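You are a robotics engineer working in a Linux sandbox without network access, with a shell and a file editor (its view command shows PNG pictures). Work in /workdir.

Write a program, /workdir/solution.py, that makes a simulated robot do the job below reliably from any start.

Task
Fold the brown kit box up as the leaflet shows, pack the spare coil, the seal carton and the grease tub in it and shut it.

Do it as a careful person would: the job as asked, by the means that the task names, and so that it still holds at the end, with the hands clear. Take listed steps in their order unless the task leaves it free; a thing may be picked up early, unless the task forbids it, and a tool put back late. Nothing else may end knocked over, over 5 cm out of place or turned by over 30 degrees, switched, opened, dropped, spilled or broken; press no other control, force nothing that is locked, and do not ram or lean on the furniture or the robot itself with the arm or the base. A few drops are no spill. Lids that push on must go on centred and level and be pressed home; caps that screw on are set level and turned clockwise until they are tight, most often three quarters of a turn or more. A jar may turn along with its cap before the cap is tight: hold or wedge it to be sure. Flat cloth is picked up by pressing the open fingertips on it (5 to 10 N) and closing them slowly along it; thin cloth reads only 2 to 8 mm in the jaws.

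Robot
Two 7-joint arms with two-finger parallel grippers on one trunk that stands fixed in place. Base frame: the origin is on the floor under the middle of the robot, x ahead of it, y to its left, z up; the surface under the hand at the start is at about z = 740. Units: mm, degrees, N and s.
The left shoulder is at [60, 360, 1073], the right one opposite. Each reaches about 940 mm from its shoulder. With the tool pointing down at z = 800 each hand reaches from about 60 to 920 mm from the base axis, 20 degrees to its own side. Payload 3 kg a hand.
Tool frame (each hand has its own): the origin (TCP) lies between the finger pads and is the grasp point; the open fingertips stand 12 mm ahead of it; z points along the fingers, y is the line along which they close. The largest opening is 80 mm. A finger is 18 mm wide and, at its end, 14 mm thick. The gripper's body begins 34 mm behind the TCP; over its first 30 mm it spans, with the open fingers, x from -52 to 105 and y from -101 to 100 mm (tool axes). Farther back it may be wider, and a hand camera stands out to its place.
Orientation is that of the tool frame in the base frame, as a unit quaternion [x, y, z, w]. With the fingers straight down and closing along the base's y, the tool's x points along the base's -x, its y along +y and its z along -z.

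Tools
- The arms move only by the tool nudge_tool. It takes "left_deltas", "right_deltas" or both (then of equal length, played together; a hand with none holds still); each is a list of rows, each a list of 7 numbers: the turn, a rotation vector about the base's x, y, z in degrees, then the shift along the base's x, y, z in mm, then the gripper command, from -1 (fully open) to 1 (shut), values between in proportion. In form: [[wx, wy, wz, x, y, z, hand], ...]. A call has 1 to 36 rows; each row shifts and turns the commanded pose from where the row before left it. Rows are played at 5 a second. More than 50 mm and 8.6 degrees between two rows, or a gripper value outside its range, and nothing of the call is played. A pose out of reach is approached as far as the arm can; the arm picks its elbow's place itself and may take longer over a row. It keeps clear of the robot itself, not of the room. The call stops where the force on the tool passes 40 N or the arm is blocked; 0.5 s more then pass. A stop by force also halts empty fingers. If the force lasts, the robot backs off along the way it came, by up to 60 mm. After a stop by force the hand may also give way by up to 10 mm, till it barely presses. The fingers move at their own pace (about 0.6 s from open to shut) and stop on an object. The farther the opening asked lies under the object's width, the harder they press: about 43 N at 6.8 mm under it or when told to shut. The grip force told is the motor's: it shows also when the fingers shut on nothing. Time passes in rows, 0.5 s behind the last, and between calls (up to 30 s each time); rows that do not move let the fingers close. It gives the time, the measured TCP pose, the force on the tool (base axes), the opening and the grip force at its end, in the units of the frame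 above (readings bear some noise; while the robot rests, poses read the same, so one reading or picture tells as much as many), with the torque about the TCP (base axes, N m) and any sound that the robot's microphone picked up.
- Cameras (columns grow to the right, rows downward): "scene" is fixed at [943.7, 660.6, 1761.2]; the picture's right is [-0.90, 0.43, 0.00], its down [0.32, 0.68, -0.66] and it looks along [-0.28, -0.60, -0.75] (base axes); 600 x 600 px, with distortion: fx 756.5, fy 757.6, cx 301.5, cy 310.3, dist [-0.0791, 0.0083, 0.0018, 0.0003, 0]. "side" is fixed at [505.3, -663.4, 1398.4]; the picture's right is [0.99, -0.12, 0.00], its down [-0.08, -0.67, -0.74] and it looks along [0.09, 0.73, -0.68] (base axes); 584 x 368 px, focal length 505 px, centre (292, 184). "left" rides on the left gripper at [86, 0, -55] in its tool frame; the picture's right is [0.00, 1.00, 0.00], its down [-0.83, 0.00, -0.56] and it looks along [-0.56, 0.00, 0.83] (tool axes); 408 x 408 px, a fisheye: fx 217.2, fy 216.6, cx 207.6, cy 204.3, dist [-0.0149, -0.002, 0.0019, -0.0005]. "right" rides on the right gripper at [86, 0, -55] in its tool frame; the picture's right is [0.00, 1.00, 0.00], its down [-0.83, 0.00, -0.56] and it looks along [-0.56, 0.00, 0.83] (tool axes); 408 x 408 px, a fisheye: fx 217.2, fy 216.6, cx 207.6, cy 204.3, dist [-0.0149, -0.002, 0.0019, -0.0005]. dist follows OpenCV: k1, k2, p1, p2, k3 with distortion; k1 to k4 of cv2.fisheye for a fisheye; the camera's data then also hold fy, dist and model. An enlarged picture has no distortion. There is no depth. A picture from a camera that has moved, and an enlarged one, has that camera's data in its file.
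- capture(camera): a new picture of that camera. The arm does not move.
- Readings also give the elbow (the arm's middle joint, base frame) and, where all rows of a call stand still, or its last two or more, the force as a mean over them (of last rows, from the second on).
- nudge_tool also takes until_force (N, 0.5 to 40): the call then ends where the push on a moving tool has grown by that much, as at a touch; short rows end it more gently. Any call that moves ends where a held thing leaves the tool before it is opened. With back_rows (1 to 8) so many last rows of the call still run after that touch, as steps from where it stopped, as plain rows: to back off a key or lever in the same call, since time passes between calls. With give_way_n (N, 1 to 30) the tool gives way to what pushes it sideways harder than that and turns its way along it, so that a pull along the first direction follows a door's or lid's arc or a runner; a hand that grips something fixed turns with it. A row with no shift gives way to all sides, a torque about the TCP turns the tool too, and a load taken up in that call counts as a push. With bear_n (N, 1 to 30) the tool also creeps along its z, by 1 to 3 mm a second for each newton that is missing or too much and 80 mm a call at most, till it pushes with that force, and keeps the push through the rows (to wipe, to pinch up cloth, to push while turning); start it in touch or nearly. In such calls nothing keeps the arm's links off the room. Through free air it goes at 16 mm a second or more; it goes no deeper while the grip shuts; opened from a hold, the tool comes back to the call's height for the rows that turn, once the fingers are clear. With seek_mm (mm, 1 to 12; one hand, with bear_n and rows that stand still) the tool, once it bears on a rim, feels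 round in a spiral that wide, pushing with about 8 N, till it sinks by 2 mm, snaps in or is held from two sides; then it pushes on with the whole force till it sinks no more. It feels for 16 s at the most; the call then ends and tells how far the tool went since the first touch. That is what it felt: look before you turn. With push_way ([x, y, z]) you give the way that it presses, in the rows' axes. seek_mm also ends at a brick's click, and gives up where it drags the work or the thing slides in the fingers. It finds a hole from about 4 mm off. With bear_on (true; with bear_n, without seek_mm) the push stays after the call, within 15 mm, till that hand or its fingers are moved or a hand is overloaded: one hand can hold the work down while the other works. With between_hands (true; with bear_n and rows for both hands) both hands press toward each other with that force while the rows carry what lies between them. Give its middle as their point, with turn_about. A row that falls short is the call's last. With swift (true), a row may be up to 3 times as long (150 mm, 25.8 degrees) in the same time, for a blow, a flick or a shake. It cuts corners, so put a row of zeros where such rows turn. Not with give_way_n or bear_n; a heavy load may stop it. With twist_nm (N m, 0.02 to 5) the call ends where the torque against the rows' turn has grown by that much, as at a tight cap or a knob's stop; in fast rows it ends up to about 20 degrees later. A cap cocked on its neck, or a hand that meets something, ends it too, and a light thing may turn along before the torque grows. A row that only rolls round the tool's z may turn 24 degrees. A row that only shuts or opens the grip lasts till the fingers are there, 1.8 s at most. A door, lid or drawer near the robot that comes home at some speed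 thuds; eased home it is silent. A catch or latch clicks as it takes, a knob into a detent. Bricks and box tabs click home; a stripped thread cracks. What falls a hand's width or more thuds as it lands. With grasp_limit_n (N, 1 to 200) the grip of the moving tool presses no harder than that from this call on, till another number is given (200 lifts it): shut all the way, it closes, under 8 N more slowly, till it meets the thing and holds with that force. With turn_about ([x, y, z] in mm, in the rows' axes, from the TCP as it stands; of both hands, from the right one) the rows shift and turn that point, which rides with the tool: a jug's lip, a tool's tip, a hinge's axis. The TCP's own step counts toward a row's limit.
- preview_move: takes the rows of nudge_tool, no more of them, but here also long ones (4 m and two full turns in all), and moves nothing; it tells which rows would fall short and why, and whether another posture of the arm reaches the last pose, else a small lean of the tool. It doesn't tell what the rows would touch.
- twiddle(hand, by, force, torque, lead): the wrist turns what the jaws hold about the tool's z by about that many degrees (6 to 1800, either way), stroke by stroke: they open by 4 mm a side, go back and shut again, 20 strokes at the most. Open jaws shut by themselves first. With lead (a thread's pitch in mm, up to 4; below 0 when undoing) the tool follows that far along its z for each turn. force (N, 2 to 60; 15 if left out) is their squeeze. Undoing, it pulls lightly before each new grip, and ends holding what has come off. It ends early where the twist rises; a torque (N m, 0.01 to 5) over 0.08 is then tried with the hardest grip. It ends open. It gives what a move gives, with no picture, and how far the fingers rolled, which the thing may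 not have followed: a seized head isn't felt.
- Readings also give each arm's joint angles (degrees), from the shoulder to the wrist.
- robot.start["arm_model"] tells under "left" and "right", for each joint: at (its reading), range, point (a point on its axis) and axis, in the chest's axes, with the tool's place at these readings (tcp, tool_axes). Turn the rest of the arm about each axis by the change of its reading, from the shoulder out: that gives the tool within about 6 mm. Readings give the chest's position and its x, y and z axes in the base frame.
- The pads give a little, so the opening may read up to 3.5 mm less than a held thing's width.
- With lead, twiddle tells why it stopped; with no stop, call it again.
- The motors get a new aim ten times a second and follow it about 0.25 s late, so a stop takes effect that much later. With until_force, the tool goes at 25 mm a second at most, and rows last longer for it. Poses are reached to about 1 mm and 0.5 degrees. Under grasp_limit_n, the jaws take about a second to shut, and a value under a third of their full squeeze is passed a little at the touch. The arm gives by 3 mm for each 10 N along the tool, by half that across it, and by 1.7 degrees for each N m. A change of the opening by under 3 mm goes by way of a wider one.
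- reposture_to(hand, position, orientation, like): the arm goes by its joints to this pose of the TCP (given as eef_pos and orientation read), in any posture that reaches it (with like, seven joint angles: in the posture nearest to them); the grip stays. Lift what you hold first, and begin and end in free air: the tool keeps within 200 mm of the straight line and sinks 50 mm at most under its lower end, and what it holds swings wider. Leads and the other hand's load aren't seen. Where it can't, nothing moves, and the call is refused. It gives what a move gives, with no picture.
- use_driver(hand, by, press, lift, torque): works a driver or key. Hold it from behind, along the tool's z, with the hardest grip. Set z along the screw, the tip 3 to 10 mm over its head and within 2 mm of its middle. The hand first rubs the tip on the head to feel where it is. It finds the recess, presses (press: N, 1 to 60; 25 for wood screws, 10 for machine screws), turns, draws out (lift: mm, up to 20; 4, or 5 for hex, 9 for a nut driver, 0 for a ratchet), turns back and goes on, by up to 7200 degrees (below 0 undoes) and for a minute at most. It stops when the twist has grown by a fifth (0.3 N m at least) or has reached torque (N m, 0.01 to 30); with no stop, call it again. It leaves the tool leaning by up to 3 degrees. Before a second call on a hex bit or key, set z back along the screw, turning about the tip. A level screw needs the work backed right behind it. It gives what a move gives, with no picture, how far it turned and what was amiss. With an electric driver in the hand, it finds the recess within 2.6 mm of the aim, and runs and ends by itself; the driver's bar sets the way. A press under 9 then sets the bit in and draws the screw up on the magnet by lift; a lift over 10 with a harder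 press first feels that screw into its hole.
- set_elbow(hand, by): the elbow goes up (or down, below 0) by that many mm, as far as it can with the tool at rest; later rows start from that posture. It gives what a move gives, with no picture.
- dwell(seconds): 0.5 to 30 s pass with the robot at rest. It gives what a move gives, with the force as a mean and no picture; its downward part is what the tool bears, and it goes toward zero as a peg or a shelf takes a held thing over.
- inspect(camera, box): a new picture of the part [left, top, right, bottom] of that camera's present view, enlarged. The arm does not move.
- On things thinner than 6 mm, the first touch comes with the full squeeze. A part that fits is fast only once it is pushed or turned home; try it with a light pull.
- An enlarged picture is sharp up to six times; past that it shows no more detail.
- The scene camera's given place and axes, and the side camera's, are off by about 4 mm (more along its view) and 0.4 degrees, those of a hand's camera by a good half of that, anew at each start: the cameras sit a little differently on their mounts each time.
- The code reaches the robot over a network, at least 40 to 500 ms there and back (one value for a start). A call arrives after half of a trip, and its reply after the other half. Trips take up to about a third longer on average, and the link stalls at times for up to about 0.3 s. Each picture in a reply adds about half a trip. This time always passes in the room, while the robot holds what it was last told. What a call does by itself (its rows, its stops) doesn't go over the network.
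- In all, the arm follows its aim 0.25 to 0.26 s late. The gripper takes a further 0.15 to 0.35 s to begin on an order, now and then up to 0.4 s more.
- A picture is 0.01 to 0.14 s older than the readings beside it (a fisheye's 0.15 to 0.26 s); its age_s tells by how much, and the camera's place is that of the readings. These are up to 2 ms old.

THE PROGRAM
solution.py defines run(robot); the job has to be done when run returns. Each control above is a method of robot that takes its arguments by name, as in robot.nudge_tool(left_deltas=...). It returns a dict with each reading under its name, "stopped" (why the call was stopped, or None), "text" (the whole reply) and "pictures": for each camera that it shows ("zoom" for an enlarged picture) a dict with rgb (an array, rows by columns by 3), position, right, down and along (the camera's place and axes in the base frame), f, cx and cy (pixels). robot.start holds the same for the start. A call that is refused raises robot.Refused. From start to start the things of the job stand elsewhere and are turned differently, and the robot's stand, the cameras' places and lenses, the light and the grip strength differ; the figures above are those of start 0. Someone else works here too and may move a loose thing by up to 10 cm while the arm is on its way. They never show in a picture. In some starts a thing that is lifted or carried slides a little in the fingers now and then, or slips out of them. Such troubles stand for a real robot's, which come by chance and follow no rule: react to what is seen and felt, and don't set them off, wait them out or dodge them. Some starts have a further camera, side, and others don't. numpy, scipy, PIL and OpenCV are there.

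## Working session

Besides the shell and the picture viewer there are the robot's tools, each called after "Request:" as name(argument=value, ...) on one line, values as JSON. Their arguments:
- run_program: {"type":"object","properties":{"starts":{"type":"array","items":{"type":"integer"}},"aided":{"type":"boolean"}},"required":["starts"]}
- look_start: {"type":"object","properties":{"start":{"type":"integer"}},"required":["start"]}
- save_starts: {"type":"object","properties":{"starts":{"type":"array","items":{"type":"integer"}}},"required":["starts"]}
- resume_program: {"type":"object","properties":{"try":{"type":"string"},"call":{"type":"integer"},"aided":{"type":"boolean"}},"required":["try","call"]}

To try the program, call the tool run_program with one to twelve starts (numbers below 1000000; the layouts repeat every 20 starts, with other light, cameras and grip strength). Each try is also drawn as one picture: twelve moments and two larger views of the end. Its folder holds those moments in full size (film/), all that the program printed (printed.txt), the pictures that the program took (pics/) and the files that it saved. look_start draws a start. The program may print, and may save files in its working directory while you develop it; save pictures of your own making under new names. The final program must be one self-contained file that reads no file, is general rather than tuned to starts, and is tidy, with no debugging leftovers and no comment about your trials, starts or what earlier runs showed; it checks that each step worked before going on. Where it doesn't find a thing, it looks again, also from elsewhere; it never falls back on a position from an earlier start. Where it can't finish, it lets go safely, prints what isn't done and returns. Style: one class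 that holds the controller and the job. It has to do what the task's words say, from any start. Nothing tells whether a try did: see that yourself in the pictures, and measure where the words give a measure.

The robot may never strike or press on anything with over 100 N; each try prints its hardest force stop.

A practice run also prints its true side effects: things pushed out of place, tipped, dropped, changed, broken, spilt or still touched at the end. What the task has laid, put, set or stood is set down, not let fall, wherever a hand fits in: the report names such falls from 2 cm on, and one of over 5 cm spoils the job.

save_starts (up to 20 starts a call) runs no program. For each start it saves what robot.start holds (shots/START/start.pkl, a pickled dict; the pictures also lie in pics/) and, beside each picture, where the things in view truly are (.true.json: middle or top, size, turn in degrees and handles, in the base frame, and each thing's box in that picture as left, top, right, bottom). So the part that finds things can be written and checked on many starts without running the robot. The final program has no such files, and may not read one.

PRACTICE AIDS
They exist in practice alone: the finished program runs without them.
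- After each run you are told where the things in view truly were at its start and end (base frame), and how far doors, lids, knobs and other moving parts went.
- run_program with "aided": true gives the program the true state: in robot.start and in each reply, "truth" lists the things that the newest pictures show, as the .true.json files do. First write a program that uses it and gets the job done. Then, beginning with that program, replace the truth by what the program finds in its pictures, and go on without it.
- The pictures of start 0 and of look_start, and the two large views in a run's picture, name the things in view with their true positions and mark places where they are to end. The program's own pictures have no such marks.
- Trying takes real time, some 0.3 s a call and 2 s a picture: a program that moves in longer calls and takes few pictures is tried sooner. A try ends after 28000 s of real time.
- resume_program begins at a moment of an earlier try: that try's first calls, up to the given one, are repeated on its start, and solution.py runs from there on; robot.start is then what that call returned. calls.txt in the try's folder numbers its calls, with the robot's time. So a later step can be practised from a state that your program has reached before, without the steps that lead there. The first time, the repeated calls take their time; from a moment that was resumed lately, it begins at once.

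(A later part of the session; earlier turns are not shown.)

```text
truly, at the start (base frame, mm): brown kit box middle [448.0, -30.0, 741.0], turned -119.0 degrees; spare coil middle [700.0, 80.0, 754.0], turned -46.0 degrees; brown kit box inside top [450.0, -31.0, 743.0], turned -119.0 degrees; seal carton middle [676.0, 196.0, 753.0], turned 65.0 degrees; grease tub middle [482.0, -263.0, 754.0], turned 146.0 degrees; sprue bush middle [578.0, 357.0, 761.0], turned -90.0 degrees; lifting eye middle [638.0, 357.0, 773.0], turned -90.0 degrees; locating ring middle [488.0, 352.0, 745.0], turned 90.0 degrees; brown kit box left side middle [498.0, 61.0, 741.0], turned to 0.0 degrees (shut 90.0, open 0.0); brown kit box left front ear middle [416.0, 105.0, 741.0], turned to -0.0 degrees (shut 90.0, open 0.0); brown kit box right lid wing middle [561.0, -197.0, 741.0], turned to 0.0 degrees (shut 90.0, open 0.0); brown kit box lid flap middle [674.0, -153.0, 741.0], turned to 0.0 degrees (shut 90.0, open 0.0); guide pillar middle [578.0, 417.0, 761.0], turned -90.0 degrees; return spring middle [638.0, 417.0, 769.0], turned -90.0 degrees; core insert middle [488.0, 415.0, 751.0], turned -90.0 degrees; brown kit box left back ear middle [577.0, 17.0, 741.0], turned to 0.0 degrees (shut 90.0, open 0.0)
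truly, at the end (base frame, mm): brown kit box middle [421.0, 3.0, 741.0], turned -90.0 degrees; brown kit box inside top [423.0, 3.0, 743.0], turned -90.0 degrees; seal carton middle [399.0, 3.0, 756.0], turned 91.0 degrees; brown kit box right lid wing middle [426.0, -73.0, 767.0], turned to 94.2 degrees (shut 90.0, open 0.0); brown kit box right side middle [421.0, -79.0, 763.0], turned to 89.4 degrees (shut 90.0, open 0.0); brown kit box right back ear middle [487.0, -55.0, 763.0], turned to 89.3 degrees (shut 90.0, open 0.0); brown kit box lid middle [428.0, 3.0, 783.0], turned to 94.2 degrees (shut 90.0, open 0.0); brown kit box right front ear middle [355.0, -52.0, 763.0], turned to 89.5 degrees (shut 90.0, open 0.0); brown kit box back wall middle [492.0, 2.0, 763.0], turned to 87.2 degrees (shut 90.0, open 0.0); locating ring middle [488.0, 352.0, 745.0], turned 90.0 degrees; sprue bush middle [578.0, 357.0, 761.0], turned -90.0 degrees; brown kit box wall top middle [355.0, 3.0, 785.0], turned to 83.5 degrees (shut 90.0, open 0.0); brown kit box lid flap middle [364.0, 3.0, 764.0], turned to 85.4 degrees (shut 90.0, open 0.0); brown kit box inner wall middle [359.0, 3.0, 764.0], turned to 95.5 degrees (shut 90.0, open 0.0); brown kit box front wall middle [352.0, 3.0, 763.0], turned to 89.3 degrees (shut 90.0, open 0.0); core insert middle [488.0, 415.0, 751.0], turned -90.0 degrees
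truly, parts that move: brown kit box left side turns from 90 (shut) to 0 (open) degrees: 0 at the start, 0 to 154.6 on the way, 89.5 at the end; brown kit box left front ear turns from 90 (shut) to 0 (open) degrees: -0 at the start, -58.8 to 150.1 on the way, 89.5 at the end; brown kit box right lid wing turns from 90 (shut) to 0 (open) degrees: 0 at the start, 0 to 162.1 on the way, 94.2 at the end; brown kit box lid flap turns from 90 (shut) to 0 (open) degrees: 0 at the start, 0 to 102.2 on the way, 85.4 at the end; brown kit box left back ear turns from 90 (shut) to 0 (open) degrees: 0 at the start, -58.8 to 154.3 on the way, 89.3 at the end; brown kit box right back ear turns from 90 (shut) to 0 (open) degrees: 0 at the start, -64.7 to 154.8 on the way, 89.3 at the end; brown kit box right side turns from 90 (shut) to 0 (open) degrees: 0 at the start, 0 to 156.4 on the way, 89.4 at the end; brown kit box back wall turns from 90 (shut) to 0 (open) degrees: -0 at the start, -2.9 to 90.6 on the way, 87.2 at the end
The box is folded, packed and shut.

start 550: the program ran to its end; ended at 1402 s after 630 calls; force stops 0; side effects: none; picture: runs/080_start550/film.png
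truly, at the start (base frame, mm): brown kit box middle [515.0, -59.0, 741.0], turned -95.0 degrees; spare coil middle [565.0, 165.0, 754.0], turned -142.0 degrees; brown kit box inside top [517.0, -59.0, 743.0], turned -95.0 degrees; seal carton middle [715.0, 163.0, 753.0], turned 172.0 degrees; grease tub middle [574.0, -288.0, 754.0], turned 76.0 degrees; brown kit box right back ear middle [596.0, -169.0, 741.0], turned to 0.0 degrees (shut 90.0, open 0.0); brown kit box right side middle [506.0, -162.0, 741.0], turned to 0.0 degrees (shut 90.0, open 0.0); brown kit box right lid wing middle [685.0, -167.0, 741.0], turned to 0.0 degrees (shut 90.0, open 0.0); brown kit box back wall middle [605.0, -67.0, 741.0], turned to -0.0 degrees (shut 90.0, open 0.0); brown kit box right front ear middle [414.0, -154.0, 741.0], turned to -0.0 degrees (shut 90.0, open 0.0); brown kit box lid middle [690.0, -74.0, 741.0], turned to -0.0 degrees (shut 90.0, open 0.0); locating ring middle [538.0, 302.0, 745.0], turned 90.0 degrees; brown kit box front wall middle [424.0, -52.0, 741.0], turned to -0.0 degrees (shut 90.0, open 0.0); sprue bush middle [628.0, 307.0, 761.0], turned -90.0 degrees; spacer block middle [443.0, 357.0, 757.0], turned -90.0 degrees; brown kit box wall top middle [400.0, -50.0, 741.0], turned to -0.0 degrees (shut 90.0, open 0.0)
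truly, at the end (base frame, mm): brown kit box middle [445.0, -7.0, 741.0], turned -92.0 degrees; brown kit box inside top [447.0, -7.0, 743.0], turned -92.0 degrees; seal carton middle [424.0, -6.0, 756.0], turned -92.0 degrees; grease tub middle [481.0, -38.0, 756.0], turned 78.0 degrees; brown kit box right lid wing middle [448.0, -83.0, 767.0], turned to 95.7 degrees (shut 90.0, open 0.0); brown kit box right side middle [443.0, -89.0, 763.0], turned to 89.3 degrees (shut 90.0, open 0.0); brown kit box right back ear middle [510.0, -66.0, 763.0], turned to 89.3 degrees (shut 90.0, open 0.0); brown kit box lid middle [453.0, -7.0, 783.0], turned to 93.9 degrees (shut 90.0, open 0.0); brown kit box right front ear middle [378.0, -60.0, 763.0], turned to 89.5 degrees (shut 90.0, open 0.0); brown kit box back wall middle [516.0, -9.0, 763.0], turned to 87.1 degrees (shut 90.0, open 0.0); spacer block middle [443.0, 357.0, 757.0], turned -90.0 degrees; locating ring middle [538.0, 302.0, 745.0], turned 90.0 degrees; brown kit box wall top middle [379.0, -5.0, 785.0], turned to 83.8 degrees (shut 90.0, open 0.0); core insert middle [538.0, 365.0, 751.0], turned -90.0 degrees; brown kit box lid flap middle [388.0, -6.0, 765.0], turned to 85.6 degrees (shut 90.0, open 0.0); sprue bush middle [628.0, 307.0, 761.0], turned -90.0 degrees
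truly, parts that move: brown kit box right back ear turns from 90 (shut) to 0 (open) degrees: 0 at the start, -55.1 to 151.3 on the way, 89.3 at the end; brown kit box right side turns from 90 (shut) to 0 (open) degrees: 0 at the start, 0 to 153.5 on the way, 89.3 at the end; brown kit box right lid wing turns from 90 (shut) to 0 (open) degrees: 0 at the start, -0.1 to 163.8 on the way, 95.7 at the end; brown kit box back wall turns from 90 (shut) to 0 (open) degrees: -0 at the start, -3 to 90.6 on the way, 87.1 at the end; brown kit box right front ear turns from 90 (shut) to 0 (open) degrees: -0 at the start, -55.2 to 149.5 on the way, 89.5 at the end; brown kit box lid turns from 90 (shut) to 0 (open) degrees: -0 at the start, -0.4 to 93.9 on the way, 93.9 at the end; brown kit box front wall turns from 90 (shut) to 0 (open) degrees: -0 at the start, -0.1 to 90.6 on the way, 89.3 at the end; brown kit box wall top turns from 90 (shut) to 0 (open) degrees: -0 at the start, -0.9 to 97.9 on the way, 83.8 at the end
The box is folded, packed and shut.

start 551: the program ran to its end; ended at 1481 s after 676 calls; force stops 0; side effects: none; picture: runs/080_start551/film.png
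truly, at the start (base frame, mm): brown kit box middle [622.0, -6.0, 741.0], turned -156.0 degrees; spare coil middle [424.0, 155.0, 754.0], turned -179.0 degrees; brown kit box inside top [622.0, -8.0, 743.0], turned -156.0 degrees; seal carton middle [663.0, 307.0, 753.0], turned 137.0 degrees; grease tub middle [458.0, -99.0, 754.0], turned -92.0 degrees; brown kit box right back ear middle [565.0, -131.0, 741.0], turned to 0.0 degrees (shut 90.0, open 0.0); brown kit box right side middle [528.0, -49.0, 741.0], turned to 0.0 degrees (shut 90.0, open 0.0); brown kit box right lid wing middle [611.0, -208.0, 741.0], turned to 0.0 degrees (shut 90.0, open 0.0); brown kit box back wall middle [659.0, -89.0, 741.0], turned to -0.0 degrees (shut 90.0, open 0.0); brown kit box right front ear middle [489.0, 36.0, 741.0], turned to -0.0 degrees (shut 90.0, open 0.0); brown kit box lid middle [695.0, -167.0, 741.0], turned to 0.0 degrees (shut 90.0, open 0.0); locating ring middle [538.0, 402.0, 745.0], turned 90.0 degrees; brown kit box front wall middle [584.0, 76.0, 741.0], turned to -0.0 degrees (shut 90.0, open 0.0); brown kit box lid flap middle [728.0, -241.0, 741.0], turned to 0.0 degrees (shut 90.0, open 0.0); spacer block middle [443.0, 457.0, 757.0], turned -90.0 degrees; sprue bush middle [628.0, 407.0, 761.0], turned -90.0 degrees
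truly, at the end (base frame, mm): brown kit box middle [441.0, -3.0, 741.0], turned -90.0 degrees; spare coil middle [470.0, 35.0, 757.0], turned 89.0 degrees; brown kit box inside top [442.0, -3.0, 743.0], turned -90.0 degrees; seal carton middle [420.0, 0.0, 756.0], turned 90.0 degrees; grease tub middle [475.0, -34.0, 756.0], turned 178.0 degrees; brown kit box right lid wing middle [445.0, -79.0, 767.0], turned to 93.7 degrees (shut 90.0, open 0.0); brown kit box right side middle [441.0, -85.0, 763.0], turned to 89.3 degrees (shut 90.0, open 0.0); brown kit box right back ear middle [507.0, -60.0, 763.0], turned to 89.4 degrees (shut 90.0, open 0.0); brown kit box lid middle [448.0, -3.0, 783.0], turned to 93.8 degrees (shut 90.0, open 0.0); brown kit box right front ear middle [375.0, -58.0, 763.0], turned to 89.5 degrees (shut 90.0, open 0.0); brown kit box back wall middle [511.0, -3.0, 763.0], turned to 87.1 degrees (shut 90.0, open 0.0); brown kit box wall top middle [375.0, -3.0, 785.0], turned to 84.8 degrees (shut 90.0, open 0.0); brown kit box lid flap middle [383.0, -3.0, 765.0], turned to 85.8 degrees (shut 90.0, open 0.0); brown kit box inner wall middle [378.0, -3.0, 764.0], turned to 94.2 degrees (shut 90.0, open 0.0); brown kit box front wall middle [371.0, -3.0, 763.0], turned to 89.3 degrees (shut 90.0, open 0.0); locating ring middle [538.0, 402.0, 745.0], turned 90.0 degrees
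truly, parts that move: brown kit box right back ear turns from 90 (shut) to 0 (open) degrees: 0 at the start, -63.5 to 152.2 on the way, 89.4 at the end; brown kit box right side turns from 90 (shut) to 0 (open) degrees: 0 at the start, 0 to 156 on the way, 89.3 at the end; brown kit box right lid wing turns from 90 (shut) to 0 (open) degrees: 0 at the start, -0.1 to 160.6 on the way, 93.7 at the end; brown kit box back wall turns from 90 (shut) to 0 (open) degrees: -0 at the start, -2.2 to 90.6 on the way, 87.1 at the end; brown kit box right front ear turns from 90 (shut) to 0 (open) degrees: -0 at the start, -62.8 to 149.7 on the way, 89.5 at the end; brown kit box lid turns from 90 (shut) to 0 (open) degrees: 0 at the start, -0.2 to 93.8 on the way, 93.8 at the end; brown kit box front wall turns from 90 (shut) to 0 (open) degrees: -0 at the start, -0.1 to 90.6 on the way, 89.3 at the end; brown kit box lid flap turns from 90 (shut) to 0 (open) degrees: 0 at the start, 0 to 106 on the way, 85.8 at the end
The box is folded, packed and shut.
```

```bash
cd /workdir && cat dev/last.py; python3 dev/last.py runs/080_start540 runs/080_start542 runs/080_start544 runs/080_start548 runs/080_start549 runs/080_start550; for s in $(seq 540 551); do echo -n "$s reposture:"; grep reposture runs/080_start$s/calls.txt | awk '{printf " %s@%s", $1, $2}'; echo; done
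```

```text
import sys,glob,cv2,numpy as np
tiles=[]
for d in sys.argv[1:]:
    p=sorted(glob.glob(d+'/pics/*_left.png'))
    row=[cv2.resize(cv2.imread(f)[90:330,84:324],(260,260)) for f in p[-2:]]
    t=np.hstack(row); cv2.putText(t,d.split('start')[-1],(4,20),0,.7,(0,0,255),2); tiles.append(t)
while len(tiles)%3: tiles.append(0*tiles[0])
cv2.imwrite('/tmp/m.png',np.vstack([np.hstack(tiles[i:i+3]) for i in range(0,len(tiles),3)]))
540 reposture: 361@776.5 362@779.7 404@870.0 515@1097.9 516@1101.2 613@1339.3
541 reposture: 261@570.1 262@576.3 293@644.4 347@779.0 451@1010.9 494@1104.5
542 reposture: 140@300.8 141@303.5 423@920.9 471@1020.4 472@1023.5 519@1122.9 564@1217.1 615@1338.5 671@1492.0
543 reposture: 35@79.8 36@82.9 62@135.2 416@889.7 464@987.4 507@1078.0 550@1167.4 601@1282.1 657@1432.7
544 reposture: 471@943.1 519@1037.7 561@1124.3 603@1209.3 654@1317.8 710@1463.4
545 reposture: 20@55.1 138@312.1 139@315.0 220@517.0 292@668.0 293@674.2 324@741.4 397@929.2 398@932.7 439@1024.8 440@1028.1 485@1126.4 486@1129.8 524@1200.9 525@1204.2 567@1297.1 568@1300.5 675@1575.3
546 reposture: 339@674.0 383@759.1 613@1219.3
547 reposture: 12@22.6 13@25.8 392@830.8 393@834.5 410@886.5 453@979.0 498@1073.8 540@1165.4 664@1467.3
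548 reposture: 422@972.3 465@1067.8 508@1163.1 555@1264.2 661@1538.8
549 reposture: 341@700.0 342@703.1 386@791.0 430@878.0 475@965.8 526@1072.0 582@1214.7
550 reposture: 351@783.7 396@877.2 494@1076.2 559@1220.7 560@1222.3 630@1401.4
551 reposture: 36@88.7 120@267.1 398@873.4 439@961.5 483@1052.6 519@1118.4 570@1218.5 676@1481.2
```

View /tmp/m.png

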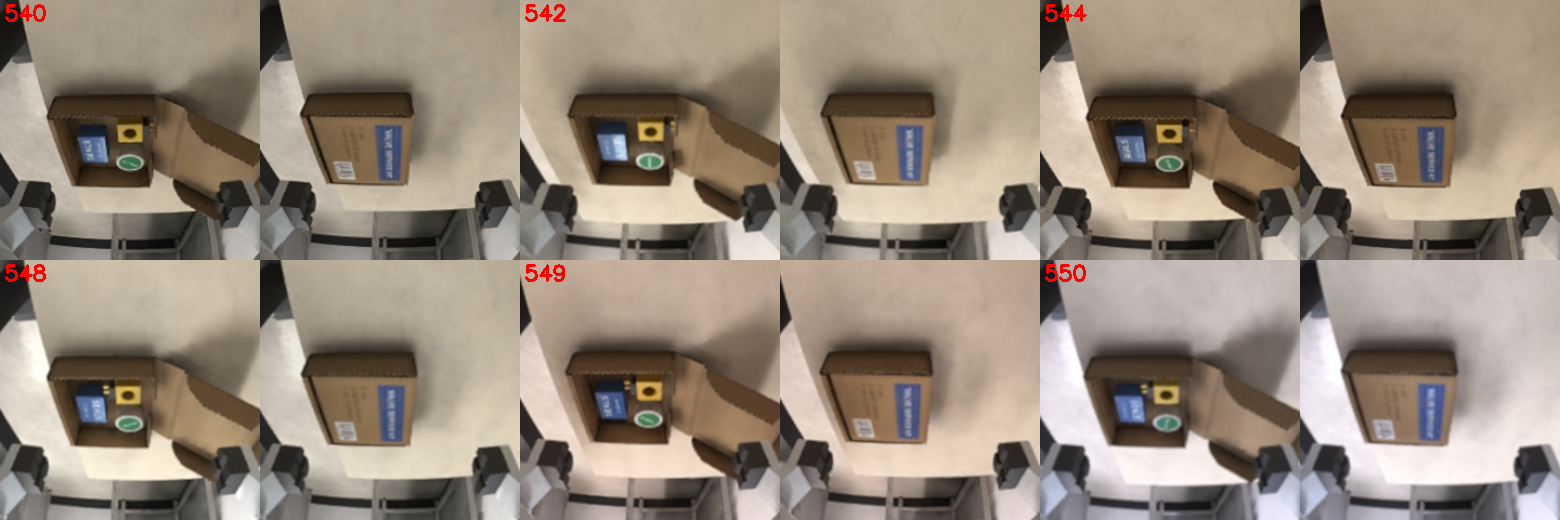

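```bash
cd /workdir && cmp solution.py dev/final_080.py && python3 -m py_compile solution.py && grep -c '^class ' solution.py && tail -n 3 solution.py
```

```text
1

def run(robot):
    KitBoxJob(robot).run()
```

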